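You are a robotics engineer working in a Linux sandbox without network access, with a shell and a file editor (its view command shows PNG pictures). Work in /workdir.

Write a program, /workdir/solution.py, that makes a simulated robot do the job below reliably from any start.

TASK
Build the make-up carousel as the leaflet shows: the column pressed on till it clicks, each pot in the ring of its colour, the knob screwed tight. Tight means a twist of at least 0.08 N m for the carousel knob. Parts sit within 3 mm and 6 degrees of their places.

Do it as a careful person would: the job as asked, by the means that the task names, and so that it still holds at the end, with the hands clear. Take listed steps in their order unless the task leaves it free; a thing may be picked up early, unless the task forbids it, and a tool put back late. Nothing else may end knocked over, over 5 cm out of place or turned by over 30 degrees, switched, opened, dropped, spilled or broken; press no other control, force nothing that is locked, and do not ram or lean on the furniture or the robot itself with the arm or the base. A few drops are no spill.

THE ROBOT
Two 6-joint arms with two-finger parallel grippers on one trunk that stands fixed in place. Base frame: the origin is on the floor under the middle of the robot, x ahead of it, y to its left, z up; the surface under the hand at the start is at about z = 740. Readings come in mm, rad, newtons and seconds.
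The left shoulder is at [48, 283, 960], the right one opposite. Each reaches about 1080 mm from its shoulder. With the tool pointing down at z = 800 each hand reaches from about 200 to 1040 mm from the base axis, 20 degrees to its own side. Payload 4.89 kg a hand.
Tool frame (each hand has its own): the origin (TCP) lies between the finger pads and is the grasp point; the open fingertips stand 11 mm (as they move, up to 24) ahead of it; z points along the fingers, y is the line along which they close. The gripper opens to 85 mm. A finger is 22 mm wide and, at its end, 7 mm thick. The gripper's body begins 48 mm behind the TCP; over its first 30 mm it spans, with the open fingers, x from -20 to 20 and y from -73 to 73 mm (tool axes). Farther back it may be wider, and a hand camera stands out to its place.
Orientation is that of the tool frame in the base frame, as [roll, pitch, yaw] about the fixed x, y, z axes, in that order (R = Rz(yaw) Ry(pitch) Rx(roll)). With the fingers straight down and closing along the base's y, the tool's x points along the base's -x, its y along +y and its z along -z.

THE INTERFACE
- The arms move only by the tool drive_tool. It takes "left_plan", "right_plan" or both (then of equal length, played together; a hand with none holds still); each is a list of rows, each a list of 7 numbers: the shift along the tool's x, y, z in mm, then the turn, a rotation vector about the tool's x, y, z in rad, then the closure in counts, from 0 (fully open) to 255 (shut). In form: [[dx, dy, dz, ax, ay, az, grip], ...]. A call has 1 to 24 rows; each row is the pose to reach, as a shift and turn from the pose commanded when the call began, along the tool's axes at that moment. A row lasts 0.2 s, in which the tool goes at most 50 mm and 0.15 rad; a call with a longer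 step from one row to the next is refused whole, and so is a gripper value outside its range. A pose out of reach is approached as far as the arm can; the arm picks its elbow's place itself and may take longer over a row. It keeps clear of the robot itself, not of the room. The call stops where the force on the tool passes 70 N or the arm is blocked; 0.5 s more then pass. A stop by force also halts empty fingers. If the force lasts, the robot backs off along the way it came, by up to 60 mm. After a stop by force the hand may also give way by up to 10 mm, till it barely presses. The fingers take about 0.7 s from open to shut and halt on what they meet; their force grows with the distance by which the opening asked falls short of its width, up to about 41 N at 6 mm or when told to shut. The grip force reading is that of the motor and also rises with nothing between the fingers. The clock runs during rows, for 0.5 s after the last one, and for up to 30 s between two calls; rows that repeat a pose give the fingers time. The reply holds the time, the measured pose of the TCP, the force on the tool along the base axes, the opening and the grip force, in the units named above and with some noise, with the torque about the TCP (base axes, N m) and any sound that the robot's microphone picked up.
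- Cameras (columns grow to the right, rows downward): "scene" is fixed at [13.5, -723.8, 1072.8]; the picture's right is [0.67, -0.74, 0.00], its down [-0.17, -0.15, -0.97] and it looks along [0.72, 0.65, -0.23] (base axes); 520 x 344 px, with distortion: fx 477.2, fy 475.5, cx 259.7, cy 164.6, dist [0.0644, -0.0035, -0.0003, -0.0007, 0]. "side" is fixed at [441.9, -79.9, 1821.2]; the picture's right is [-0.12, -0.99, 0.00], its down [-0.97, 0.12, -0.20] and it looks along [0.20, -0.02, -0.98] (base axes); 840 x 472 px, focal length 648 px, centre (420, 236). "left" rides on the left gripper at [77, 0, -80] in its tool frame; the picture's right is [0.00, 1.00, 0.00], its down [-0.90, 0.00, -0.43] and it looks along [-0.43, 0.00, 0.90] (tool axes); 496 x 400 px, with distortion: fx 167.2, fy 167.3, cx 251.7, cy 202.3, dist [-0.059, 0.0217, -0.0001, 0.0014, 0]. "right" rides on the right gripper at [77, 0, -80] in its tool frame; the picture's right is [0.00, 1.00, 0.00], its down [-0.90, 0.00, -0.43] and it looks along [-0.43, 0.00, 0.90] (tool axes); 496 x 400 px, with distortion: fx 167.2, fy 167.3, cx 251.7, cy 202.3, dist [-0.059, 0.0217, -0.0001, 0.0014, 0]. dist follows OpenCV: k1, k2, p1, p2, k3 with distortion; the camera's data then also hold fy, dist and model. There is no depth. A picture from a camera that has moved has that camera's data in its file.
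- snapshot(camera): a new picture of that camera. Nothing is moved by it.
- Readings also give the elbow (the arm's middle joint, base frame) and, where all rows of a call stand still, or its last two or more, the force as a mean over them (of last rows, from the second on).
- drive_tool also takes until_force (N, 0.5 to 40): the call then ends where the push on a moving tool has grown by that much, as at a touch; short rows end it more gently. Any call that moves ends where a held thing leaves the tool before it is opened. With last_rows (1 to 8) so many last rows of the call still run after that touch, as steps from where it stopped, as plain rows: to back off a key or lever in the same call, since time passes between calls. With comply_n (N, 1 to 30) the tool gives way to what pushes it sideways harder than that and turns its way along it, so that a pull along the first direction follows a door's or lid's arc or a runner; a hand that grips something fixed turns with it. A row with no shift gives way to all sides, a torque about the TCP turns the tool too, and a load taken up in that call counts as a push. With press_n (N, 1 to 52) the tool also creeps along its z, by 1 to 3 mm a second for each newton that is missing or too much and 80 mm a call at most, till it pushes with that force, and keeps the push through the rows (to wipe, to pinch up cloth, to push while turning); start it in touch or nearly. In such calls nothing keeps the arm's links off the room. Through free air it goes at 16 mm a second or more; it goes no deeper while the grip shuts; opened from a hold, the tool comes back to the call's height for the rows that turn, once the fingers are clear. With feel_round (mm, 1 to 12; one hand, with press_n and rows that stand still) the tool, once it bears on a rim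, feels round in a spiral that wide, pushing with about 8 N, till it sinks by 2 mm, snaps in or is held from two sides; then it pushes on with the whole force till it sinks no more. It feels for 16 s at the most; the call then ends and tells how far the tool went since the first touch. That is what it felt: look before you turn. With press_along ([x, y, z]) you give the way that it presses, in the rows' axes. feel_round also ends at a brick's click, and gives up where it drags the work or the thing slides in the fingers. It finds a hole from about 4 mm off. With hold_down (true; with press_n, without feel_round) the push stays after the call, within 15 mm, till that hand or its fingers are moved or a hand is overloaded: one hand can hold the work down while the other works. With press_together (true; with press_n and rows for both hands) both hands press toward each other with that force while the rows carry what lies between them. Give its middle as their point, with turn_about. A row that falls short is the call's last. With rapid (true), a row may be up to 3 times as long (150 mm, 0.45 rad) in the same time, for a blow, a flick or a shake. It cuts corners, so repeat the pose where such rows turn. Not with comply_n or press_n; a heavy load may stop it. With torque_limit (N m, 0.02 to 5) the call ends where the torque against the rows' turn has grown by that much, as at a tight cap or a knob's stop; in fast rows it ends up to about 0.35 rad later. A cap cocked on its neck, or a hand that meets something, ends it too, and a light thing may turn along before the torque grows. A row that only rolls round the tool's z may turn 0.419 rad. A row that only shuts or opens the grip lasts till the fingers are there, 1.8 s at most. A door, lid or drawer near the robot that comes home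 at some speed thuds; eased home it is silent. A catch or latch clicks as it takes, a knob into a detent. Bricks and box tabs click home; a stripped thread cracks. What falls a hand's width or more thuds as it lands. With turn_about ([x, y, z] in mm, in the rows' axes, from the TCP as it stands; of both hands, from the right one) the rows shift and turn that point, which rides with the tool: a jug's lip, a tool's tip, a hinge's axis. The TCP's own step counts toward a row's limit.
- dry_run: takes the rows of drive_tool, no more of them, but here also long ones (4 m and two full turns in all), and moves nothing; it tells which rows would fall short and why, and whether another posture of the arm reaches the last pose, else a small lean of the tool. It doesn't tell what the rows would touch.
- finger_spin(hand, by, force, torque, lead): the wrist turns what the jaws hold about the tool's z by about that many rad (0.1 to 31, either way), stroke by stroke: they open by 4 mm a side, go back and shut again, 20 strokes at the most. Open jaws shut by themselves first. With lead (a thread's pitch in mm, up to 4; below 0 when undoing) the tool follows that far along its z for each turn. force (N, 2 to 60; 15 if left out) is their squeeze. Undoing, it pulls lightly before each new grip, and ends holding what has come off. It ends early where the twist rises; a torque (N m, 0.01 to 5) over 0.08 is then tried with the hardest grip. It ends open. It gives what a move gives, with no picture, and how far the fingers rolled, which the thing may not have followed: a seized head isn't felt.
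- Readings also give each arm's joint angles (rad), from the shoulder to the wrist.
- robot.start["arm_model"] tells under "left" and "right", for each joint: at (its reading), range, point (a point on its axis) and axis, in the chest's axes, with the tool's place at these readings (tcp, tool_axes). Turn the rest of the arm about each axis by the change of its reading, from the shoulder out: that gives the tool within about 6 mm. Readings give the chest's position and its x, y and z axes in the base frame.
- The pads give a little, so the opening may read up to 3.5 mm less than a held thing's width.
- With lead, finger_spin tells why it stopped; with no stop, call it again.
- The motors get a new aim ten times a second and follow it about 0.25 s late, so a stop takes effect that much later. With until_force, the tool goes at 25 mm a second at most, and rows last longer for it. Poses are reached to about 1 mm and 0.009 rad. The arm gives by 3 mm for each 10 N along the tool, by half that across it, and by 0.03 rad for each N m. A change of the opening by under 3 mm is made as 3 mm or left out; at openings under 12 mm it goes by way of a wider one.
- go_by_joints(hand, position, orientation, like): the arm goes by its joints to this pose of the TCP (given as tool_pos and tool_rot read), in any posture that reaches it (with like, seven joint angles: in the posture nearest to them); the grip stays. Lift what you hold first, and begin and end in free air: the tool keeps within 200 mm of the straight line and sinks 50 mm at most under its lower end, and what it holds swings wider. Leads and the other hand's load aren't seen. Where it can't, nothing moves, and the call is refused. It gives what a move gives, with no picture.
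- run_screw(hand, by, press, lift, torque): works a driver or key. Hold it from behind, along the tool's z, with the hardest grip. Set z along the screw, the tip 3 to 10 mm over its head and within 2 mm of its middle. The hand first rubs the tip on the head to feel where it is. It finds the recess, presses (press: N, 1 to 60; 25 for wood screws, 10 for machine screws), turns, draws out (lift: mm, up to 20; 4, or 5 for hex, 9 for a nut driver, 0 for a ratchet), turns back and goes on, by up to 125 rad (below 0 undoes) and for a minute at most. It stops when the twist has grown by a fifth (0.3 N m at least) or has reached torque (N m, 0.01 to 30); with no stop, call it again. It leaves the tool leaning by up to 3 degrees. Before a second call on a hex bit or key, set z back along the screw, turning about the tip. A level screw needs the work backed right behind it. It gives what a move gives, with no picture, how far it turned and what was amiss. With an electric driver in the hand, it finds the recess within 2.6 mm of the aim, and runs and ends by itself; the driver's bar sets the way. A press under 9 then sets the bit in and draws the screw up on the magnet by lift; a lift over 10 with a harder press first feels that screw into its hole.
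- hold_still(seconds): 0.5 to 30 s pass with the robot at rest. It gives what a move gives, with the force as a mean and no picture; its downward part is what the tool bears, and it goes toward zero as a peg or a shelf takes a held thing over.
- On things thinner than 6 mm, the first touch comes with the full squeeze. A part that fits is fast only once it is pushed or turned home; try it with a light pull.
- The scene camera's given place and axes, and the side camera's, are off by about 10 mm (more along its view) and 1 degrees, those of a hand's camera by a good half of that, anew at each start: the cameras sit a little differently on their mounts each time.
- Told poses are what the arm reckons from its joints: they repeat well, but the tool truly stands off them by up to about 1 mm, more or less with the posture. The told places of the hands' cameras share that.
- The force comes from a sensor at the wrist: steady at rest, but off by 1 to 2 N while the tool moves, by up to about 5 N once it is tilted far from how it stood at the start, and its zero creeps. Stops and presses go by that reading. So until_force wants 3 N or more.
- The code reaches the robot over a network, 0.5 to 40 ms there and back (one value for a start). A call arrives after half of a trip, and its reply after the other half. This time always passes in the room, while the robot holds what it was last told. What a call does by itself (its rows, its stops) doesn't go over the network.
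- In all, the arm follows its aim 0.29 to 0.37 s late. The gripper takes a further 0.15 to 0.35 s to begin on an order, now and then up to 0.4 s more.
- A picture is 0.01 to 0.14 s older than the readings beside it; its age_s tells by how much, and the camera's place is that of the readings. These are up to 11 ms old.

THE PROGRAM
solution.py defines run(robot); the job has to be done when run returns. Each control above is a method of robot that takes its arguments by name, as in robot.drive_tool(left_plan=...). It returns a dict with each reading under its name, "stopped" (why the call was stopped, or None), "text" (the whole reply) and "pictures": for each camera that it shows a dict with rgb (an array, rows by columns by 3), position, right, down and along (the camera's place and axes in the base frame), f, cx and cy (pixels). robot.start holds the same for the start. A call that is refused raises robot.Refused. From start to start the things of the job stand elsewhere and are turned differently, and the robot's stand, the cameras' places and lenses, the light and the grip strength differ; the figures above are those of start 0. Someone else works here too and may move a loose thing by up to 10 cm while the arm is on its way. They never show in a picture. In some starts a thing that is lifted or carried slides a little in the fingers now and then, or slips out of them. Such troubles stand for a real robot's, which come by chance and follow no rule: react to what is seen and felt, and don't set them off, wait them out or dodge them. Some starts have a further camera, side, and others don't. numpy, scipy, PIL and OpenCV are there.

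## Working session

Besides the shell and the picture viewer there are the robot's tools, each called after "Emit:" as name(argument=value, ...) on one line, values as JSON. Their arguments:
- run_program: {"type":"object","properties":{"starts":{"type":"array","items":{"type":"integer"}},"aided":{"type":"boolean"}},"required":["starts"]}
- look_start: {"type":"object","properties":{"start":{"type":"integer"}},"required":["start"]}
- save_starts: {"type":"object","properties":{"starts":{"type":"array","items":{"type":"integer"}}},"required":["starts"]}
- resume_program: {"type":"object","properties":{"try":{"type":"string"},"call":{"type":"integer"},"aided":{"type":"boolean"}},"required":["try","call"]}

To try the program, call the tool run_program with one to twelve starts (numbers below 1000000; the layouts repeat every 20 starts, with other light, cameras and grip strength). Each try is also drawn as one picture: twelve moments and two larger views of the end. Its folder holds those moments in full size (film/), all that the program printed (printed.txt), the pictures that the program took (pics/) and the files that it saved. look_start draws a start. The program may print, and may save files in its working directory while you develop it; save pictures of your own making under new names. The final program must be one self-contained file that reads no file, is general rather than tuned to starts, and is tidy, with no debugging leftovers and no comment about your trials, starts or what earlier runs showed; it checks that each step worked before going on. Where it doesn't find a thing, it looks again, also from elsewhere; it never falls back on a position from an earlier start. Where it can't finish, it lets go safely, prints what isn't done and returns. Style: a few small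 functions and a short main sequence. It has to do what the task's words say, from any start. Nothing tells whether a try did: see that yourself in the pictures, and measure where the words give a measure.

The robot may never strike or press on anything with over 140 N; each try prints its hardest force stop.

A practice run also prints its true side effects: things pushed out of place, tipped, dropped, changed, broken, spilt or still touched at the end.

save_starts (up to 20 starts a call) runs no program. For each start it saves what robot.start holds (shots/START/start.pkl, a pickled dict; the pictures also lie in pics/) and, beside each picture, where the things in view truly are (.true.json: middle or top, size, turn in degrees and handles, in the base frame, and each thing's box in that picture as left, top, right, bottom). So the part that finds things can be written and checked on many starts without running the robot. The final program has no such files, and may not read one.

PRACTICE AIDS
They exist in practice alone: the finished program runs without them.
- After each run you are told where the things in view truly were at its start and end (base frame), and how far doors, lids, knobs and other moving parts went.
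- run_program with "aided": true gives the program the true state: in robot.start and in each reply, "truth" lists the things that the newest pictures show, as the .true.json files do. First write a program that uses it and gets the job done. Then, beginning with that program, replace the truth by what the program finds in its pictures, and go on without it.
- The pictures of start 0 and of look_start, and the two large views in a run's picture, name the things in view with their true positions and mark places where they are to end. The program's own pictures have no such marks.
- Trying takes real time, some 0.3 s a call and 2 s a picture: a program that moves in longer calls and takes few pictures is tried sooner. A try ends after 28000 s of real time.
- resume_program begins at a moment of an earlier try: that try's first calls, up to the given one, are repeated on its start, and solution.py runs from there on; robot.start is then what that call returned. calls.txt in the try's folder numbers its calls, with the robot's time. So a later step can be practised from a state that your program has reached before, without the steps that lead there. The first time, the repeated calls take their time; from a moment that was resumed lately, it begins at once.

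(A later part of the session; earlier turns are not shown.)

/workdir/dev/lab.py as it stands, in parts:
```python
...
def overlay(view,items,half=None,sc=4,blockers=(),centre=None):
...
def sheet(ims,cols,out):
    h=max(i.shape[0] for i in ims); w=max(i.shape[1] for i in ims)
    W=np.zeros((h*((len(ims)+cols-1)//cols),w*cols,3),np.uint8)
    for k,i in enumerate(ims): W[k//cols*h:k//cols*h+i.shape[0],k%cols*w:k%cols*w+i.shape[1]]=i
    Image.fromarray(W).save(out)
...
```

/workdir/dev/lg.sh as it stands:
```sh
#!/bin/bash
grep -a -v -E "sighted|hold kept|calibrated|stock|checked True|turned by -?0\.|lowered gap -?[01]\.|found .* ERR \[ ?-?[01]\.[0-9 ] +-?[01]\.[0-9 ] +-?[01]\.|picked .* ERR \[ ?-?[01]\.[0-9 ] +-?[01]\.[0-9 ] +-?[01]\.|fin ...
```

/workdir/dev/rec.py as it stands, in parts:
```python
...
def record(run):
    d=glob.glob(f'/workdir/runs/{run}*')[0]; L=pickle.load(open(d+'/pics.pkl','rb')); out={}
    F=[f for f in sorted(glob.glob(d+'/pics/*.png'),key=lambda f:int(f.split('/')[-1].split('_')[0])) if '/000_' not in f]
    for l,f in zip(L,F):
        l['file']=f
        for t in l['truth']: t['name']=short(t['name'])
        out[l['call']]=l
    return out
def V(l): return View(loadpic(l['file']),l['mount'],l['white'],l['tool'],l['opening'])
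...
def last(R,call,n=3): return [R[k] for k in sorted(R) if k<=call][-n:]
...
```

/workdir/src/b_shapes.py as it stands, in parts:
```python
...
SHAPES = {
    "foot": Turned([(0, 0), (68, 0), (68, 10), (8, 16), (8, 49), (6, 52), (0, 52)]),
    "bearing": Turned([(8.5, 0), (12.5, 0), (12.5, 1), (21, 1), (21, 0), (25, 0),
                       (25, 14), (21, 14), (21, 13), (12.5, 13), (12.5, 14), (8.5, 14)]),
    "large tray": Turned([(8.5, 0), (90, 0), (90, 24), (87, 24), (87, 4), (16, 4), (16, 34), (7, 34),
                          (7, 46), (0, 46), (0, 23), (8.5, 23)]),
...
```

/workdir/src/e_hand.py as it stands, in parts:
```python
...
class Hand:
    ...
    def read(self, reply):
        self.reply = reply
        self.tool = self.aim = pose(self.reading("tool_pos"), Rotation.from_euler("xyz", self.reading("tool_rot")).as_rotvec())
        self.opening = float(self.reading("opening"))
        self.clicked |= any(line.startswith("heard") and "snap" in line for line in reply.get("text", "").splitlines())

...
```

Emit:
run_program(starts=[200,203,204,205,206,207,208,211,214,217,218,209], aided=true)

```text
start 200: the program ran to its end; ended at 572 s after 304 calls; force stops 0; side effects: none; picture: runs/021_start200/film.png
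truly, at the start (base frame, mm): carousel foot middle [645.0, -39.0, 774.0], turned 17.0 degrees; bearing ring middle [517.0, -46.0, 755.0], turned -87.0 degrees; large carousel tray middle [756.0, 238.0, 771.0], turned -94.0 degrees; tray divider middle [790.0, 12.0, 771.0], turned 0.0 degrees; tray divider middle [790.0, -36.0, 771.0], turned 0.0 degrees; tray divider middle [790.0, -84.0, 771.0], turned 0.0 degrees; tray divider middle [790.0, -132.0, 771.0], turned 0.0 degrees; small carousel tray middle [736.0, -364.0, 773.0], turned -156.0 degrees; teal brush pot middle [504.0, -254.0, 762.0], turned 121.0 degrees; purple brush pot middle [630.0, -174.0, 772.0], turned -93.0 degrees; yellow brush pot middle [538.0, -439.0, 764.0], turned 99.0 degrees; carousel column middle [560.0, 165.0, 817.0], turned -90.0 degrees; carousel knob middle [448.0, 213.0, 755.0], turned 122.0 degrees; carousel parts board middle [675.0, -60.0, 750.0], turned -90.0 degrees
truly, at the end (base frame, mm): carousel foot middle [645.0, -39.0, 774.0], turned 17.0 degrees; bearing ring middle [645.0, -38.0, 771.0], turned -88.0 degrees; large carousel tray middle [645.0, -39.0, 801.0], turned -97.0 degrees; tray divider middle [790.0, 12.0, 771.0], turned 0.0 degrees; tray divider middle [790.0, -36.0, 771.0], turned 0.0 degrees; tray divider middle [715.0, 162.0, 771.0], turned 0.0 degrees; tray divider middle [697.0, -45.0, 805.0], turned -7.0 degrees; small carousel tray middle [736.0, -364.0, 773.0], turned -156.0 degrees; teal brush pot middle [503.0, -254.0, 762.0], turned 121.0 degrees; purple brush pot middle [630.0, -174.0, 772.0], turned -93.0 degrees; yellow brush pot middle [538.0, -440.0, 764.0], turned 99.0 degrees; carousel column middle [560.0, 165.0, 817.0], turned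 -90.0 degrees; carousel knob middle [448.0, 213.0, 755.0], turned 122.0 degrees
[137] Trouble: the divider slipped out of the fingers.
[175] Trouble: the divider doesn't go into its place.
[206] Trouble: the divider doesn't go into its place.
[236] Trouble: the divider doesn't go into its place.
[266] Trouble: the divider doesn't go into its place.
[296] Trouble: the divider doesn't go into its place.
[304] Not done: the knob is not screwed tight. Parts not fitted: divider, divider, divider, divider, column, small tray, yellow, purple, teal, knob.

start 203: the program ran to its end; ended at 1121 s after 592 calls; force stops 0; side effects: none; picture: runs/021_start203/film.png
truly, at the start (base frame, mm): carousel foot middle [592.0, -174.0, 774.0], turned 25.0 degrees; bearing ring middle [546.0, 6.0, 755.0], turned 10.0 degrees; large carousel tray middle [730.0, 120.0, 771.0], turned -177.0 degrees; tray divider middle [790.0, -88.0, 771.0], turned 0.0 degrees; tray divider middle [790.0, -136.0, 771.0], turned 0.0 degrees; tray divider middle [790.0, -184.0, 771.0], turned 0.0 degrees; tray divider middle [790.0, -232.0, 771.0], turned 0.0 degrees; small carousel tray middle [735.0, -385.0, 773.0], turned -90.0 degrees; teal brush pot middle [687.0, -531.0, 763.0], turned -54.0 degrees; purple brush pot middle [567.0, -301.0, 772.0], turned -105.0 degrees; yellow brush pot middle [499.0, -475.0, 764.0], turned -143.0 degrees; carousel column middle [560.0, 65.0, 817.0], turned -90.0 degrees; carousel knob middle [532.0, 180.0, 763.0], turned 37.0 degrees; carousel parts board middle [675.0, -160.0, 750.0], turned -90.0 degrees
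truly, at the end (base frame, mm): carousel foot middle [609.0, -144.0, 774.0], turned 25.0 degrees; bearing ring middle [610.0, -144.0, 771.0], turned -49.0 degrees; large carousel tray middle [609.0, -144.0, 801.0], turned -175.0 degrees; tray divider middle [604.0, -92.0, 805.0], turned -85.0 degrees; tray divider middle [614.0, -197.0, 805.0], turned 95.0 degrees; tray divider middle [558.0, -149.0, 805.0], turned 5.0 degrees; tray divider middle [662.0, -140.0, 805.0], turned 5.0 degrees; small carousel tray middle [610.0, -144.0, 912.0], turned -10.0 degrees; teal brush pot middle [602.0, -188.0, 908.0], turned 1.0 degrees; purple brush pot middle [650.0, -130.0, 915.0], turned 156.0 degrees; yellow brush pot middle [576.0, -116.0, 911.0], turned 177.0 degrees; carousel column middle [609.0, -144.0, 881.0], turned -79.0 degrees; carousel knob middle [587.0, -49.0, 765.0], turned -43.0 degrees
[218] Trouble: the divider slipped out of the fingers.
[286] Trouble: the column slipped out of the fingers.
[403] Trouble: the purple slipped out of the fingers.
[471] Trouble: the teal slipped out of the fingers.
[528] Trouble: the knob slipped out of the fingers.
[566] Trouble: there is no room to grip the knob.
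[572] Trouble: there is no room to grip the knob.
[578] Trouble: there is no room to grip the knob.
[584] Trouble: there is no room to grip the knob.
[590] Trouble: there is no room to grip the knob.
[592] Not done: the knob is not screwed tight. Parts not fitted: knob.

start 204: the program ran to its end; ended at 1047 s after 581 calls; force stops 0; side effects: none; picture: runs/021_start204/film.png
truly, at the start (base frame, mm): carousel foot middle [603.0, -85.0, 774.0], turned 177.0 degrees; bearing ring middle [585.0, 84.0, 755.0], turned -133.0 degrees; large carousel tray middle [791.0, 185.0, 771.0], turned -92.0 degrees; tray divider middle [841.0, 2.0, 771.0], turned -1.0 degrees; tray divider middle [840.0, -46.0, 771.0], turned -1.0 degrees; tray divider middle [839.0, -94.0, 771.0], turned -1.0 degrees; tray divider middle [838.0, -142.0, 771.0], turned -1.0 degrees; small carousel tray middle [780.0, -294.0, 773.0], turned -91.0 degrees; teal brush pot middle [662.0, -237.0, 765.0], turned 79.0 degrees; purple brush pot middle [571.0, -259.0, 772.0], turned 111.0 degrees; yellow brush pot middle [638.0, -417.0, 768.0], turned -55.0 degrees; carousel column middle [615.0, 160.0, 817.0], turned -91.0 degrees; carousel knob middle [556.0, 281.0, 755.0], turned -59.0 degrees; carousel parts board middle [725.0, -68.0, 750.0], turned -91.0 degrees
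truly, at the end (base frame, mm): carousel foot middle [630.0, -89.0, 774.0], turned 177.0 degrees; bearing ring middle [630.0, -89.0, 771.0], turned 180.0 degrees; large carousel tray middle [631.0, -88.0, 801.0], turned -99.0 degrees; tray divider middle [639.0, -36.0, 805.0], turned 81.0 degrees; tray divider middle [622.0, -141.0, 805.0], turned -99.0 degrees; tray divider middle [579.0, -80.0, 805.0], turned -10.0 degrees; tray divider middle [682.0, -97.0, 805.0], turned -9.0 degrees; small carousel tray middle [631.0, -89.0, 912.0], turned -180.0 degrees; teal brush pot middle [630.0, -45.0, 908.0], turned -91.0 degrees; purple brush pot middle [592.0, -110.0, 915.0], turned 65.0 degrees; yellow brush pot middle [669.0, -110.0, 911.0], turned -85.0 degrees; carousel column middle [631.0, -88.0, 881.0], turned -110.0 degrees; carousel knob middle [631.0, -88.0, 960.0], turned -56.0 degrees
[170] Trouble: the divider slipped out of the fingers.
[190] Trouble: the divider slipped out of the fingers.
[263] Trouble: the divider slipped out of the fingers.
[319] Trouble: the column slipped out of the fingers.
[426] Trouble: the purple slipped out of the fingers.
[498] Trouble: the teal doesn't go into its place.
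[581] The carousel is built.

start 205: the program ran to its end; ended at 1066 s after 607 calls; force stops 1, the hardest at 70 N; side effects: spin column on the floor; picture: runs/021_start205/film.png
truly, at the start (base frame, mm): carousel foot middle [541.0, -79.0, 774.0], turned -22.0 degrees; bearing ring middle [552.0, 89.0, 755.0], turned -89.0 degrees; large carousel tray middle [705.0, 177.0, 771.0], turned -89.0 degrees; tray divider middle [783.0, 15.0, 771.0], turned 1.0 degrees; tray divider middle [784.0, -33.0, 771.0], turned 1.0 degrees; tray divider middle [785.0, -81.0, 771.0], turned 1.0 degrees; tray divider middle [786.0, -129.0, 771.0], turned 1.0 degrees; small carousel tray middle [691.0, -405.0, 773.0], turned -122.0 degrees; teal brush pot middle [523.0, -223.0, 765.0], turned 29.0 degrees; purple brush pot middle [615.0, -252.0, 772.0], turned 38.0 degrees; yellow brush pot middle [504.0, -417.0, 765.0], turned 29.0 degrees; carousel column middle [550.0, 164.0, 817.0], turned -89.0 degrees; carousel knob middle [448.0, 254.0, 755.0], turned 52.0 degrees; carousel parts board middle [670.0, -59.0, 750.0], turned -89.0 degrees
truly, at the end (base frame, mm): carousel foot middle [576.0, -78.0, 774.0], turned -22.0 degrees; bearing ring middle [576.0, -77.0, 771.0], turned -151.0 degrees; large carousel tray middle [577.0, -78.0, 801.0], turned -89.0 degrees; tray divider middle [576.0, -27.0, 805.0], turned -89.0 degrees; tray divider middle [578.0, -130.0, 805.0], turned -89.0 degrees; tray divider middle [524.0, -79.0, 805.0], turned 1.0 degrees; tray divider middle [628.0, -78.0, 805.0], turned 1.0 degrees; small carousel tray middle [691.0, -405.0, 773.0], turned -122.0 degrees; teal brush pot middle [523.0, -223.0, 765.0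], turned 29.0 degrees; purple brush pot middle [615.0, -252.0, 772.0], turned 38.0 degrees; yellow brush pot middle [504.0, -417.0, 765.0], turned 29.0 degrees; carousel column middle [103.0, -1926.0, 14.0], turned -95.0 degrees; carousel knob middle [448.0, 254.0, 755.0], turned 52.0 degrees
[217] Trouble: the divider slipped out of the fingers.
[229] Trouble: the fingers didn't close on the divider.
[241] Trouble: the fingers didn't close on the divider.
[253] Trouble: the fingers didn't close on the divider.
[285] Trouble: the divider slipped out of the fingers.
[353] Trouble: the column slipped out of the fingers.
[405] Trouble: the column is not to be found.
[455] Trouble: the column is not to be found.
[505] Trouble: the column is not to be found.
[555] Trouble: the column is not to be found.
[605] Trouble: the column is not to be found.
[607] Not done: the knob is not screwed tight. Parts not fitted: column, small tray, yellow, purple, teal, knob.

start 206: the program ran to its end; ended at 375 s after 169 calls; force stops 0; side effects: none; picture: runs/021_start206/film.png
truly, at the start (base frame, mm): carousel foot middle [593.0, -89.0, 774.0], turned 180.0 degrees; bearing ring middle [501.0, 140.0, 755.0], turned -87.0 degrees; large carousel tray middle [652.0, 232.0, 771.0], turned -87.0 degrees; tray divider middle [735.0, 73.0, 771.0], turned 3.0 degrees; tray divider middle [737.0, 25.0, 771.0], turned 3.0 degrees; tray divider middle [739.0, -23.0, 771.0], turned 3.0 degrees; tray divider middle [742.0, -71.0, 771.0], turned 3.0 degrees; small carousel tray middle [660.0, -307.0, 773.0], turned -165.0 degrees; teal brush pot middle [461.0, -225.0, 762.0], turned -158.0 degrees; purple brush pot middle [428.0, -146.0, 757.0], turned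 -89.0 degrees; yellow brush pot middle [481.0, -332.0, 768.0], turned -76.0 degrees; carousel column middle [497.0, 214.0, 817.0], turned -87.0 degrees; carousel knob middle [519.0, 349.0, 763.0], turned -137.0 degrees; carousel parts board middle [623.0, -5.0, 750.0], turned -87.0 degrees
truly, at the end (base frame, mm): carousel foot middle [593.0, -89.0, 774.0], turned 180.0 degrees; bearing ring middle [594.0, -89.0, 771.0], turned -165.0 degrees; large carousel tray middle [593.0, -89.0, 801.0], turned -80.0 degrees; tray divider middle [722.0, -68.0, 779.0], turned 98.0 degrees; tray divider middle [737.0, 25.0, 771.0], turned 3.0 degrees; tray divider middle [739.0, -23.0, 771.0], turned 3.0 degrees; tray divider middle [742.0, -73.0, 771.0], turned 3.0 degrees; small carousel tray middle [660.0, -307.0, 773.0], turned -165.0 degrees; teal brush pot middle [461.0, -225.0, 762.0], turned -158.0 degrees; purple brush pot middle [428.0, -146.0, 757.0], turned -89.0 degrees; yellow brush pot middle [481.0, -332.0, 768.0], turned -76.0 degrees; carousel column middle [497.0, 214.0, 817.0], turned -87.0 degrees; carousel knob middle [519.0, 349.0, 763.0], turned -137.0 degrees
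[101] Trouble: the large tray slipped out of the fingers.
[129] Trouble: the divider slipped out of the fingers.
[143] Trouble: there is no room to grip the divider.
[149] Trouble: there is no room to grip the divider.
[155] Trouble: there is no room to grip the divider.
[161] Trouble: there is no room to grip the divider.
[167] Trouble: there is no room to grip the divider.
[169] Not done: the knob is not screwed tight. Parts not fitted: divider, divider, divider, divider, column, small tray, yellow, purple, teal, knob.

start 207: the program ran to its end; ended at 347 s after 196 calls; force stops 0; side effects: none; picture: runs/021_start207/film.png
truly, at the start (base frame, mm): carousel foot middle [472.0, -108.0, 774.0], turned -11.0 degrees; bearing ring middle [513.0, 16.0, 755.0], turned -89.0 degrees; large carousel tray middle [684.0, 114.0, 771.0], turned 158.0 degrees; tray divider middle [744.0, -58.0, 771.0], turned 1.0 degrees; tray divider middle [745.0, -106.0, 771.0], turned 1.0 degrees; tray divider middle [746.0, -154.0, 771.0], turned 1.0 degrees; tray divider middle [746.0, -202.0, 771.0], turned 1.0 degrees; small carousel tray middle [699.0, -376.0, 773.0], turned 82.0 degrees; teal brush pot middle [485.0, -280.0, 765.0], turned 28.0 degrees; purple brush pot middle [591.0, -194.0, 772.0], turned 104.0 degrees; yellow brush pot middle [534.0, -476.0, 768.0], turned -140.0 degrees; carousel column middle [512.0, 91.0, 817.0], turned -89.0 degrees; carousel knob middle [381.0, 156.0, 755.0], turned 51.0 degrees; carousel parts board middle [630.0, -132.0, 750.0], turned -89.0 degrees
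truly, at the end (base frame, mm): carousel foot middle [582.0, -63.0, 774.0], turned -11.0 degrees; bearing ring middle [582.0, -63.0, 771.0], turned 151.0 degrees; large carousel tray middle [330.0, 342.0, 763.0], turned 131.0 degrees; tray divider middle [744.0, -58.0, 771.0], turned 1.0 degrees; tray divider middle [745.0, -106.0, 771.0], turned 1.0 degrees; tray divider middle [746.0, -154.0, 771.0], turned 1.0 degrees; tray divider middle [746.0, -202.0, 771.0], turned 1.0 degrees; small carousel tray middle [699.0, -376.0, 773.0], turned 82.0 degrees; teal brush pot middle [485.0, -280.0, 765.0], turned 28.0 degrees; purple brush pot middle [591.0, -194.0, 772.0], turned 104.0 degrees; yellow brush pot middle [534.0, -476.0, 768.0], turned -140.0 degrees; carousel column middle [512.0, 91.0, 817.0], turned -89.0 degrees; carousel knob middle [381.0, 156.0, 755.0], turned 51.0 degrees
[96] Trouble: the bearing slipped out of the fingers.
[115] Trouble: the bearing slipped out of the fingers.
[160] Trouble: the large tray slipped out of the fingers.
[180] Trouble: the right hand was stopped on its way.
[181] Trouble: the right hand was stopped on its way.
[182] Trouble: the right hand was stopped on its way.
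[183] Trouble: the right hand was stopped on its way.
[184] Trouble: the right hand was stopped on its way.
[186] Trouble: the right hand was stopped on its way.
[188] Trouble: the right hand was stopped on its way.
[190] Trouble: the right hand was stopped on its way.
[192] Trouble: the right hand was stopped on its way.
[194] Trouble: the right hand was stopped on its way.
[196] Trouble: the right hand was stopped on its way.
[196] Not done: the knob is not screwed tight. Parts not fitted: large tray, divider, divider, divider, divider, column, small tray, yellow, purple, teal, knob.

start 208: the program ran to its end; ended at 1492 s after 741 calls; force stops 0; side effects: none; picture: runs/021_start208/film.png
truly, at the start (base frame, mm): carousel foot middle [573.0, 58.0, 774.0], turned 87.0 degrees; bearing ring middle [515.0, 173.0, 755.0], turned 8.0 degrees; large carousel tray middle [643.0, 385.0, 771.0], turned -83.0 degrees; tray divider middle [740.0, 112.0, 771.0], turned 0.0 degrees; tray divider middle [740.0, 64.0, 771.0], turned 0.0 degrees; tray divider middle [740.0, 16.0, 771.0], turned 0.0 degrees; tray divider middle [740.0, -32.0, 771.0], turned 0.0 degrees; small carousel tray middle [671.0, -197.0, 773.0], turned -166.0 degrees; teal brush pot middle [508.0, -75.0, 765.0], turned 168.0 degrees; purple brush pot middle [485.0, -189.0, 772.0], turned -161.0 degrees; yellow brush pot middle [405.0, -228.0, 760.0], turned 141.0 degrees; carousel column middle [510.0, 265.0, 817.0], turned -90.0 degrees; carousel knob middle [485.0, 453.0, 755.0], turned -38.0 degrees; carousel parts board middle [625.0, 40.0, 750.0], turned -90.0 degrees
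truly, at the end (base frame, mm): carousel foot middle [573.0, 58.0, 774.0], turned 87.0 degrees; bearing ring middle [574.0, 58.0, 771.0], turned -83.0 degrees; large carousel tray middle [574.0, 58.0, 801.0], turned -90.0 degrees; tray divider middle [626.0, 58.0, 805.0], turned 0.0 degrees; tray divider middle [574.0, 111.0, 805.0], turned -89.0 degrees; tray divider middle [574.0, 5.0, 805.0], turned 89.0 degrees; tray divider middle [521.0, 58.0, 805.0], turned 0.0 degrees; small carousel tray middle [574.0, 58.0, 912.0], turned -165.0 degrees; teal brush pot middle [1017.0, -494.0, 765.0], turned -16.0 degrees; purple brush pot middle [544.0, 27.0, 915.0], turned 138.0 degrees; yellow brush pot middle [616.0, 47.0, 911.0], turned 142.0 degrees; carousel column middle [574.0, 58.0, 881.0], turned -93.0 degrees; carousel knob middle [485.0, 453.0, 755.0], turned -38.0 degrees
[122] Trouble: the divider slipped out of the fingers.
[192] Trouble: there is no room to grip the divider.
[257] Trouble: there is no room to grip the divider.
[371] Trouble: the column slipped out of the fingers.
[481] Trouble: the purple slipped out of the fingers.
[549] Trouble: the teal slipped out of the fingers.
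[587] Trouble: the teal is not to be found.
[625] Trouble: the teal is not to be found.
[663] Trouble: the teal is not to be found.
[701] Trouble: the teal is not to be found.
[739] Trouble: the teal is not to be found.
[741] Not done: the knob is not screwed tight. Parts not fitted: teal, knob.

start 211: the program ran to its end; ended at 1150 s after 646 calls; force stops 0; side effects: none; picture: runs/021_start211/film.png
truly, at the start (base frame, mm): carousel foot middle [697.0, -46.0, 774.0], turned 84.0 degrees; bearing ring middle [562.0, 25.0, 754.0], turned 138.0 degrees; large carousel tray middle [782.0, 217.0, 771.0], turned -95.0 degrees; tray divider middle [840.0, 62.0, 771.0], turned 0.0 degrees; tray divider middle [840.0, 14.0, 771.0], turned 0.0 degrees; tray divider middle [840.0, -34.0, 771.0], turned 0.0 degrees; tray divider middle [840.0, -82.0, 771.0], turned 0.0 degrees; small carousel tray middle [783.0, -326.0, 773.0], turned -60.0 degrees; teal brush pot middle [567.0, -177.0, 765.0], turned 162.0 degrees; purple brush pot middle [672.0, -160.0, 772.0], turned 112.0 degrees; yellow brush pot middle [465.0, -290.0, 760.0], turned -23.0 degrees; carousel column middle [610.0, 215.0, 817.0], turned -90.0 degrees; carousel knob middle [513.0, 267.0, 755.0], turned 61.0 degrees; carousel parts board middle [725.0, -10.0, 750.0], turned -90.0 degrees
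truly, at the end (base frame, mm): carousel foot middle [688.0, -22.0, 774.0], turned 83.0 degrees; bearing ring middle [688.0, -22.0, 771.0], turned 135.0 degrees; large carousel tray middle [688.0, -23.0, 801.0], turned -102.0 degrees; tray divider middle [740.0, -33.0, 805.0], turned -12.0 degrees; tray divider middle [677.0, -74.0, 805.0], turned 78.0 degrees; tray divider middle [637.0, -12.0, 805.0], turned -12.0 degrees; tray divider middle [699.0, 28.0, 805.0], turned 78.0 degrees; small carousel tray middle [688.0, -23.0, 912.0], turned -59.0 degrees; teal brush pot middle [650.0, -46.0, 908.0], turned -174.0 degrees; purple brush pot middle [726.0, -44.0, 915.0], turned 14.0 degrees; yellow brush pot middle [687.0, 21.0, 911.0], turned -110.0 degrees; carousel column middle [688.0, -23.0, 881.0], turned -88.0 degrees; carousel knob middle [688.0, -23.0, 960.0], turned 65.0 degrees
[65] Trouble: the foot slipped out of the fingers.
[92] Trouble: the bearing slipped out of the fingers.
[113] Trouble: the bearing is no longer where it was.
[162] Trouble: the large tray slipped out of the fingers.
[264] Trouble: the divider slipped out of the fingers.
[313] Trouble: the divider slipped out of the fingers.
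[359] Trouble: the column slipped out of the fingers.
[422] Trouble: the small tray slipped out of the fingers.
[491] Trouble: the purple slipped out of the fingers.
[536] Trouble: the teal slipped out of the fingers.
[587] Trouble: the knob slipped out of the fingers.
[646] The carousel is built.

start 214: the program ran to its end; ended at 1122 s after 600 calls; force stops 0; side effects: none; picture: runs/021_start214/film.png
truly, at the start (base frame, mm): carousel foot middle [569.0, -114.0, 774.0], turned -106.0 degrees; bearing ring middle [552.0, 37.0, 755.0], turned -88.0 degrees; large carousel tray middle [708.0, 164.0, 771.0], turned 5.0 degrees; tray divider middle [785.0, -32.0, 771.0], turned 2.0 degrees; tray divider middle [786.0, -80.0, 771.0], turned 2.0 degrees; tray divider middle [788.0, -128.0, 771.0], turned 2.0 degrees; tray divider middle [790.0, -176.0, 771.0], turned 2.0 degrees; small carousel tray middle [741.0, -331.0, 773.0], turned -88.0 degrees; teal brush pot middle [533.0, -281.0, 765.0], turned -94.0 degrees; purple brush pot middle [651.0, -449.0, 772.0], turned 158.0 degrees; yellow brush pot middle [509.0, -384.0, 765.0], turned 92.0 degrees; carousel column middle [549.0, 112.0, 817.0], turned -88.0 degrees; carousel knob middle [550.0, 242.0, 763.0], turned 49.0 degrees; carousel parts board middle [672.0, -108.0, 750.0], turned -88.0 degrees
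truly, at the end (base frame, mm): carousel foot middle [587.0, -110.0, 774.0], turned -107.0 degrees; bearing ring middle [587.0, -109.0, 771.0], turned -49.0 degrees; large carousel tray middle [587.0, -110.0, 801.0], turned 1.0 degrees; tray divider middle [586.0, -58.0, 805.0], turned 91.0 degrees; tray divider middle [589.0, -162.0, 805.0], turned 91.0 degrees; tray divider middle [535.0, -111.0, 805.0], turned 2.0 degrees; tray divider middle [639.0, -108.0, 805.0], turned 1.0 degrees; small carousel tray middle [741.0, -331.0, 773.0], turned -88.0 degrees; teal brush pot middle [533.0, -281.0, 765.0], turned -94.0 degrees; purple brush pot middle [651.0, -449.0, 772.0], turned 158.0 degrees; yellow brush pot middle [509.0, -384.0, 765.0], turned 92.0 degrees; carousel column middle [183.0, -128.0, 60.0], turned -24.0 degrees; carousel knob middle [550.0, 242.0, 763.0], turned 49.0 degrees
[95] Trouble: the bearing slipped out of the fingers.
[146] Trouble: the large tray slipped out of the fingers.
[290] Trouble: the divider slipped out of the fingers.
[340] Trouble: the column slipped out of the fingers.
[387] Trouble: the column is no longer where it was.
[431] Trouble: the column is no longer where it was.
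[486] Trouble: the column is not to be found.
[542] Trouble: the column is not to be found.
[598] Trouble: the column is not to be found.
[600] Not done: the knob is not screwed tight. Parts not fitted: column, small tray, yellow, purple, teal, knob.

start 217: the program ran to its end; ended at 476 s after 250 calls; force stops 1, the hardest at 70 N; side effects: none; picture: runs/021_start217/film.png
truly, at the start (base frame, mm): carousel foot middle [686.0, -63.0, 774.0], turned -82.0 degrees; bearing ring middle [669.0, 109.0, 755.0], turned -91.0 degrees; large carousel tray middle [846.0, 224.0, 771.0], turned -73.0 degrees; tray divider middle [899.0, 28.0, 771.0], turned -1.0 degrees; tray divider middle [898.0, -20.0, 771.0], turned -1.0 degrees; tray divider middle [898.0, -68.0, 771.0], turned -1.0 degrees; tray divider middle [897.0, -116.0, 771.0], turned -1.0 degrees; small carousel tray middle [840.0, -336.0, 773.0], turned 137.0 degrees; teal brush pot middle [614.0, -201.0, 764.0], turned -138.0 degrees; purple brush pot middle [676.0, -274.0, 772.0], turned -91.0 degrees; yellow brush pot middle [629.0, -352.0, 768.0], turned -56.0 degrees; carousel column middle [670.0, 184.0, 817.0], turned -91.0 degrees; carousel knob middle [573.0, 348.0, 755.0], turned 104.0 degrees; carousel parts board middle [783.0, -43.0, 750.0], turned -91.0 degrees
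truly, at the end (base frame, mm): carousel foot middle [686.0, -63.0, 774.0], turned -82.0 degrees; bearing ring middle [686.0, -63.0, 771.0], turned -165.0 degrees; large carousel tray middle [686.0, -63.0, 801.0], turned -75.0 degrees; tray divider middle [673.0, -11.0, 805.0], turned -75.0 degrees; tray divider middle [898.0, -20.0, 771.0], turned -1.0 degrees; tray divider middle [810.0, -23.0, 750.0], turned 88.0 degrees; tray divider middle [737.0, -49.0, 805.0], turned 15.0 degrees; small carousel tray middle [840.0, -336.0, 773.0], turned 137.0 degrees; teal brush pot middle [614.0, -201.0, 763.0], turned -138.0 degrees; purple brush pot middle [676.0, -274.0, 772.0], turned -91.0 degrees; yellow brush pot middle [629.0, -352.0, 768.0], turned -56.0 degrees; carousel column middle [670.0, 184.0, 817.0], turned -91.0 degrees; carousel knob middle [573.0, 348.0, 755.0], turned 104.0 degrees
[73] Trouble: the bearing is no longer where it was.
[197] Trouble: the divider slipped out of the fingers.
[221] Trouble: the fingers didn't close on the divider.
[223] Trouble: the right hand was stopped on its way.
[234] Trouble: the fingers didn't close on the divider.
[236] Trouble: the right hand was stopped on its way.
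[247] Trouble: the fingers didn't close on the divider.
[250] Not done: the knob is not screwed tight. Parts not fitted: divider, divider, column, small tray, yellow, purple, teal, knob.

start 218: the program ran to its end; ended at 800 s after 460 calls; force stops 0; side effects: none; picture: runs/021_start218/film.png
truly, at the start (base frame, mm): carousel foot middle [576.0, -68.0, 774.0], turned 46.0 degrees; bearing ring middle [529.0, 83.0, 755.0], turned -5.0 degrees; large carousel tray middle [715.0, 175.0, 771.0], turned -90.0 degrees; tray divider middle [790.0, 12.0, 771.0], turned 0.0 degrees; tray divider middle [790.0, -36.0, 771.0], turned 0.0 degrees; tray divider middle [790.0, -84.0, 771.0], turned 0.0 degrees; tray divider middle [790.0, -132.0, 771.0], turned 0.0 degrees; small carousel tray middle [735.0, -285.0, 773.0], turned -90.0 degrees; teal brush pot middle [592.0, -232.0, 765.0], turned -163.0 degrees; purple brush pot middle [546.0, -294.0, 772.0], turned 88.0 degrees; yellow brush pot middle [595.0, -442.0, 760.0], turned 109.0 degrees; carousel column middle [560.0, 165.0, 817.0], turned -90.0 degrees; carousel knob middle [575.0, 270.0, 763.0], turned -50.0 degrees; carousel parts board middle [675.0, -60.0, 750.0], turned -90.0 degrees; carousel leaflet middle [970.0, -60.0, 873.0], turned -90.0 degrees
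truly, at the end (base frame, mm): carousel foot middle [576.0, -68.0, 774.0], turned 46.0 degrees; bearing ring middle [576.0, -69.0, 771.0], turned -47.0 degrees; large carousel tray middle [576.0, -69.0, 801.0], turned -87.0 degrees; tray divider middle [574.0, -16.0, 805.0], turned -87.0 degrees; tray divider middle [579.0, -121.0, 805.0], turned -88.0 degrees; tray divider middle [524.0, -71.0, 805.0], turned 2.0 degrees; tray divider middle [629.0, -66.0, 805.0], turned 3.0 degrees; small carousel tray middle [577.0, -69.0, 912.0], turned -87.0 degrees; teal brush pot middle [533.0, -71.0, 908.0], turned 87.0 degrees; purple brush pot middle [601.0, -106.0, 915.0], turned 0.0 degrees; yellow brush pot middle [596.0, -30.0, 911.0], turned 170.0 degrees; carousel column middle [576.0, -69.0, 881.0], turned -89.0 degrees; carousel knob middle [576.0, -69.0, 960.0], turned -44.0 degrees
[179] Trouble: the divider slipped out of the fingers.
[370] Trouble: the teal slipped out of the fingers.
[460] The carousel is built.

start 209: the program ran to its end; ended at 640 s after 315 calls; force stops 0; side effects: none; picture: runs/021_start209/film.png
truly, at the start (base frame, mm): carousel foot middle [635.0, -60.0, 774.0], turned -90.0 degrees; bearing ring middle [517.0, -94.0, 755.0], turned -72.0 degrees; large carousel tray middle [727.0, 264.0, 771.0], turned -96.0 degrees; tray divider middle [790.0, 12.0, 771.0], turned 0.0 degrees; tray divider middle [790.0, -36.0, 771.0], turned 0.0 degrees; tray divider middle [790.0, -84.0, 771.0], turned 0.0 degrees; tray divider middle [790.0, -132.0, 771.0], turned 0.0 degrees; small carousel tray middle [704.0, -360.0, 773.0], turned 108.0 degrees; teal brush pot middle [504.0, -223.0, 763.0], turned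 42.0 degrees; purple brush pot middle [631.0, -166.0, 772.0], turned 55.0 degrees; yellow brush pot middle [471.0, -348.0, 760.0], turned 73.0 degrees; carousel column middle [560.0, 165.0, 817.0], turned -90.0 degrees; carousel knob middle [522.0, 265.0, 763.0], turned -18.0 degrees; carousel parts board middle [675.0, -60.0, 750.0], turned -90.0 degrees; carousel leaflet middle [970.0, -60.0, 873.0], turned -90.0 degrees
truly, at the end (base frame, mm): carousel foot middle [635.0, -27.0, 774.0], turned -90.0 degrees; bearing ring middle [635.0, -27.0, 771.0], turned -74.0 degrees; large carousel tray middle [636.0, -27.0, 801.0], turned -96.0 degrees; tray divider middle [642.0, 25.0, 805.0], turned 84.0 degrees; tray divider middle [856.0, -18.0, 777.0], turned -4.0 degrees; tray divider middle [584.0, -22.0, 805.0], turned -6.0 degrees; tray divider middle [688.0, -33.0, 805.0], turned -6.0 degrees; small carousel tray middle [704.0, -360.0, 773.0], turned 108.0 degrees; teal brush pot middle [504.0, -223.0, 763.0], turned 42.0 degrees; purple brush pot middle [631.0, -166.0, 772.0], turned 55.0 degrees; yellow brush pot middle [471.0, -348.0, 760.0], turned 73.0 degrees; carousel column middle [560.0, 165.0, 817.0], turned -90.0 degrees; carousel knob middle [522.0, 265.0, 763.0], turned -19.0 degrees
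[200] Trouble: the divider slipped out of the fingers.
[275] Trouble: the divider slipped out of the fingers.
[289] Trouble: there is no room to grip the divider.
[295] Trouble: there is no room to grip the divider.
[301] Trouble: there is no room to grip the divider.
[307] Trouble: there is no room to grip the divider.
[313] Trouble: there is no room to grip the divider.
[315] Not done: the knob is not screwed tight. Parts not fitted: divider, column, small tray, yellow, purple, teal, knob.
```

```bash
cd /workdir; f() { echo "== $1"; dev/lg.sh 021_start$1 175 | grep -v "==== fit\|pressed\|heard" | awk -v a=$2 -v b=$3 '{c=substr($0,2,4)+0; if(c>=a&&c<=b)print}' | sed 's/; the commanded pose is now the measured one//'; }; f 200 135 176;  f 205 216 262; f 207 159 181; f 217 196 224; f 208 185 200; f 204 490 510; f 214 339 390
```

```text
== 200
[ 136  221.0] DROPPED divider row 9 of 11 [697.9 -37.8 879.5]
[ 137  222.5] PRINT Trouble: the divider slipped out of the fingers.
[ 171  297.9] lowered gap 45.8 goal [697.4 -38.2 782. ] off [0.4 1.1] F [0.4 0.3 1.3]
[ 172  315.4]    reply drive_tool ['the right tool went since the first touch: [0.2, -0.3, -0.2]'] [697.7 -38.  880. ]
[ 175  319.0] PRINT Trouble: the divider doesn't go into its place.
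== 205
[ 216  344.0] DROPPED divider row 9 of 22 [696.1 -75.5 895.4]
[ 217  345.2] PRINT Trouble: the divider slipped out of the fingers.
[ 224  353.3] move aside divider [674.5 111.2 748. ]
[ 229  373.4]    reply drive_tool ['stops so far: 1, the hardest at 70 N', 'stopped in row 1 (right hand): the force on the tool passed its limit at 70 N (the readings are fro
[ 229  373.4] PRINT Trouble: the fingers didn't close on the divider.
[ 230  374.6]    reply drive_tool ['stops so far: 1, the hardest at 70 N'] [721.2 -84.1 775.1]
[ 231  377.4]    reply drive_tool ['stops so far: 1, the hardest at 70 N'] [702.  -12.9 914.7]
[ 233  379.7]    reply drive_tool ['stops so far: 1, the hardest at 70 N'] [831.7 -83.2 915.1]
[ 235  381.6]    reply drive_tool ['stops so far: 1, the hardest at 70 N'] [ 701.9 -153.3  915.2]
[ 236  381.6] move aside divider [674.5 111.2 748. ]
[ 237  389.1]    reply drive_tool ['stops so far: 1, the hardest at 70 N'] [728.8 -65.  783.8]
[ 239  390.5]    reply drive_tool ['stops so far: 1, the hardest at 70 N'] [728.7 -64.9 784. ]
[ 240  392.4]    reply drive_tool ['stops so far: 1, the hardest at 70 N'] [729.  -65.5 770.3]
[ 241  394.5]    reply drive_tool ['stops so far: 1, the hardest at 70 N', 'stopped in row 1 (right hand): the held thing left the tool; the commanded pose is now the measured
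[ 241  394.5] PRINT Trouble: the fingers didn't close on the divider.
[ 242  395.8]    reply drive_tool ['stops so far: 1, the hardest at 70 N'] [729.8 -63.7 775.2]
[ 243  398.7]    reply drive_tool ['stops so far: 1, the hardest at 70 N'] [708.8   4.7 914.6]
[ 245  401.0]    reply drive_tool ['stops so far: 1, the hardest at 70 N'] [837.7 -65.9 914.2]
[ 247  403.4]    reply drive_tool ['stops so far: 1, the hardest at 70 N'] [ 708.4 -135.8  914.7]
[ 248  403.4] move aside divider [674.5 111.2 748. ]
[ 249  410.9]    reply drive_tool ['stops so far: 1, the hardest at 70 N'] [722.6 -81.2 783.7]
[ 251  412.3]    reply drive_tool ['stops so far: 1, the hardest at 70 N'] [722.4 -81.1 783.9]
[ 252  414.2]    reply drive_tool ['stops so far: 1, the hardest at 70 N'] [722.7 -81.1 771.2]
[ 253  415.9]    reply drive_tool ['stops so far: 1, the hardest at 70 N'] [723.  -80.7 775.1]
[ 253  415.9] PRINT Trouble: the fingers didn't close on the divider.
[ 254  417.5]    reply drive_tool ['stops so far: 1, the hardest at 70 N'] [722.8 -80.7 775.6]
[ 255  420.4]    reply drive_tool ['stops so far: 1, the hardest at 70 N'] [701.4 -10.6 910.6]
[ 257  422.8]    reply drive_tool ['stops so far: 1, the hardest at 70 N'] [831.6 -80.8 911.6]
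[ 259  425.1]    reply drive_tool ['stops so far: 1, the hardest at 70 N'] [ 702.4 -151.2  913. ]
[ 260  425.1] move aside divider [674.5 111.2 748. ]
[ 261  432.9]    reply drive_tool ['stops so far: 1, the hardest at 70 N'] [724.  -78.4 782.6]
== 207
[ 159  281.8] DROPPED large tray row 11 of 15 [581.3 -63.1 907.7]
[ 160  283.5] PRINT Trouble: the large tray slipped out of the fingers.
[ 168  298.1] move aside large tray [329.3 342.  740. ]
[ 180  328.5]    reply drive_tool ['right hand out of reach, approached as far as the arm can: row 4 (row 4: the arm would meet the other arm; short by 17.0 mm and 0.0 rad)'] 
[ 180  328.5] PRINT Trouble: the right hand was stopped on its way.
[ 181  329.4]    reply drive_tool ['right hand out of reach, approached as far as the arm can: row 1 (row 1: the arm would meet the other arm; short by 28.0 mm and 0.0 rad)'] 
[ 181  329.4] PRINT Trouble: the right hand was stopped on its way.
== 217
[ 196  325.6] DROPPED divider row 9 of 14 [631.1 -77.8 893.8]
[ 197  326.9] PRINT Trouble: the divider slipped out of the fingers.
[ 216  377.3] move aside divider [545.1  99.  740. ]
[ 221  401.6] PRINT Trouble: the fingers didn't close on the divider.
[ 223  405.9] PRINT Trouble: the right hand was stopped on its way.
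== 208
[ 192  394.4] found divider at [732.4 -33.2 762.3] lean 88.9 ERR [-7.6 -1.2 -8.7] tt 0 yaw 0.0 [0.52, 0.85, 0.44]
[ 192  394.4] move aside divider [ 729.5 -394.   740. ]
[ 192  394.4] PRINT Trouble: there is no room to grip the divider.
== 204
[ 494  883.0] hold SLID [ 0.6 -0.2 -7.7] at [628.4 -45.5 968.3] lean 0.0 ERR [ 0.4 -0.5 -7.7] tt 0 yaw -87.0
[ 498  890.8] lowered gap -6.2 goal [627.9 -45.5 891. ] off [-0.4  0.4] F [-0.2 -1.2  0.7]
[ 498  890.8] PRINT Trouble: the teal doesn't go into its place.
[ 500  895.7] hold SLID [ 0.6 -0.5 -7.1] at [494.6  65.5 781.9] lean 0.1 ERR [ 0.6  0.5 -7.1] tt 0 yaw -15.0
[ 502  900.3] lowered gap -7.5 goal [494.5  64.9 740. ] off [ 0.  -0.1] F [-0.1 -0.9 -0.5]
== 214
[ 339  602.7] DROPPED column row 9 of 13 [ 588.1 -109.   943.5]
[ 340  604.2] PRINT Trouble: the column slipped out of the fingers.
[ 379  670.8] found column at [554.  245.3 809. ] lean 0.0 ERR [371.  373.3 749. ] tt 90 yaw -24.0 [0.24, 0.32, 0.16]
[ 387  690.2] PRINT Trouble: the column is no longer where it was.
```

```bash
cd /workdir && cat > dev/show.py <<'EOF'
exec(open('/workdir/dev/rec.py').read())
# usage: run:call:kind[:which view] ... ; draws the program's estimate (taken from the next record) on the picture
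ims=[]
for a in sys.argv[1:]:
    run,call,kind,*w=a.split(':'); R=record(run); call=int(call)
    nxt=R[min([k for k in R if k>call] or [max(R)])]
    ps=[p for k,p,f in nxt['parts'] if k==kind and not f][:1]
    for l in [last(R,call)[int(i)] for i in (w[0] if w else '012')]:
        v=V(l)
        ims.append(overlay(v,[(SHAPES[kind],ps[0])],half=70,sc=3))
sheet(ims,4,'/workdir/v.png')
EOF
python3 dev/show.py 021_start203:566:knob:01 021_start206:143:divider:01 021_start209:289:divider:01 021_start217:216:divider:01 021_start205:224:divider:01 021_start200:144:divider:01
```

```text
(no output)
```

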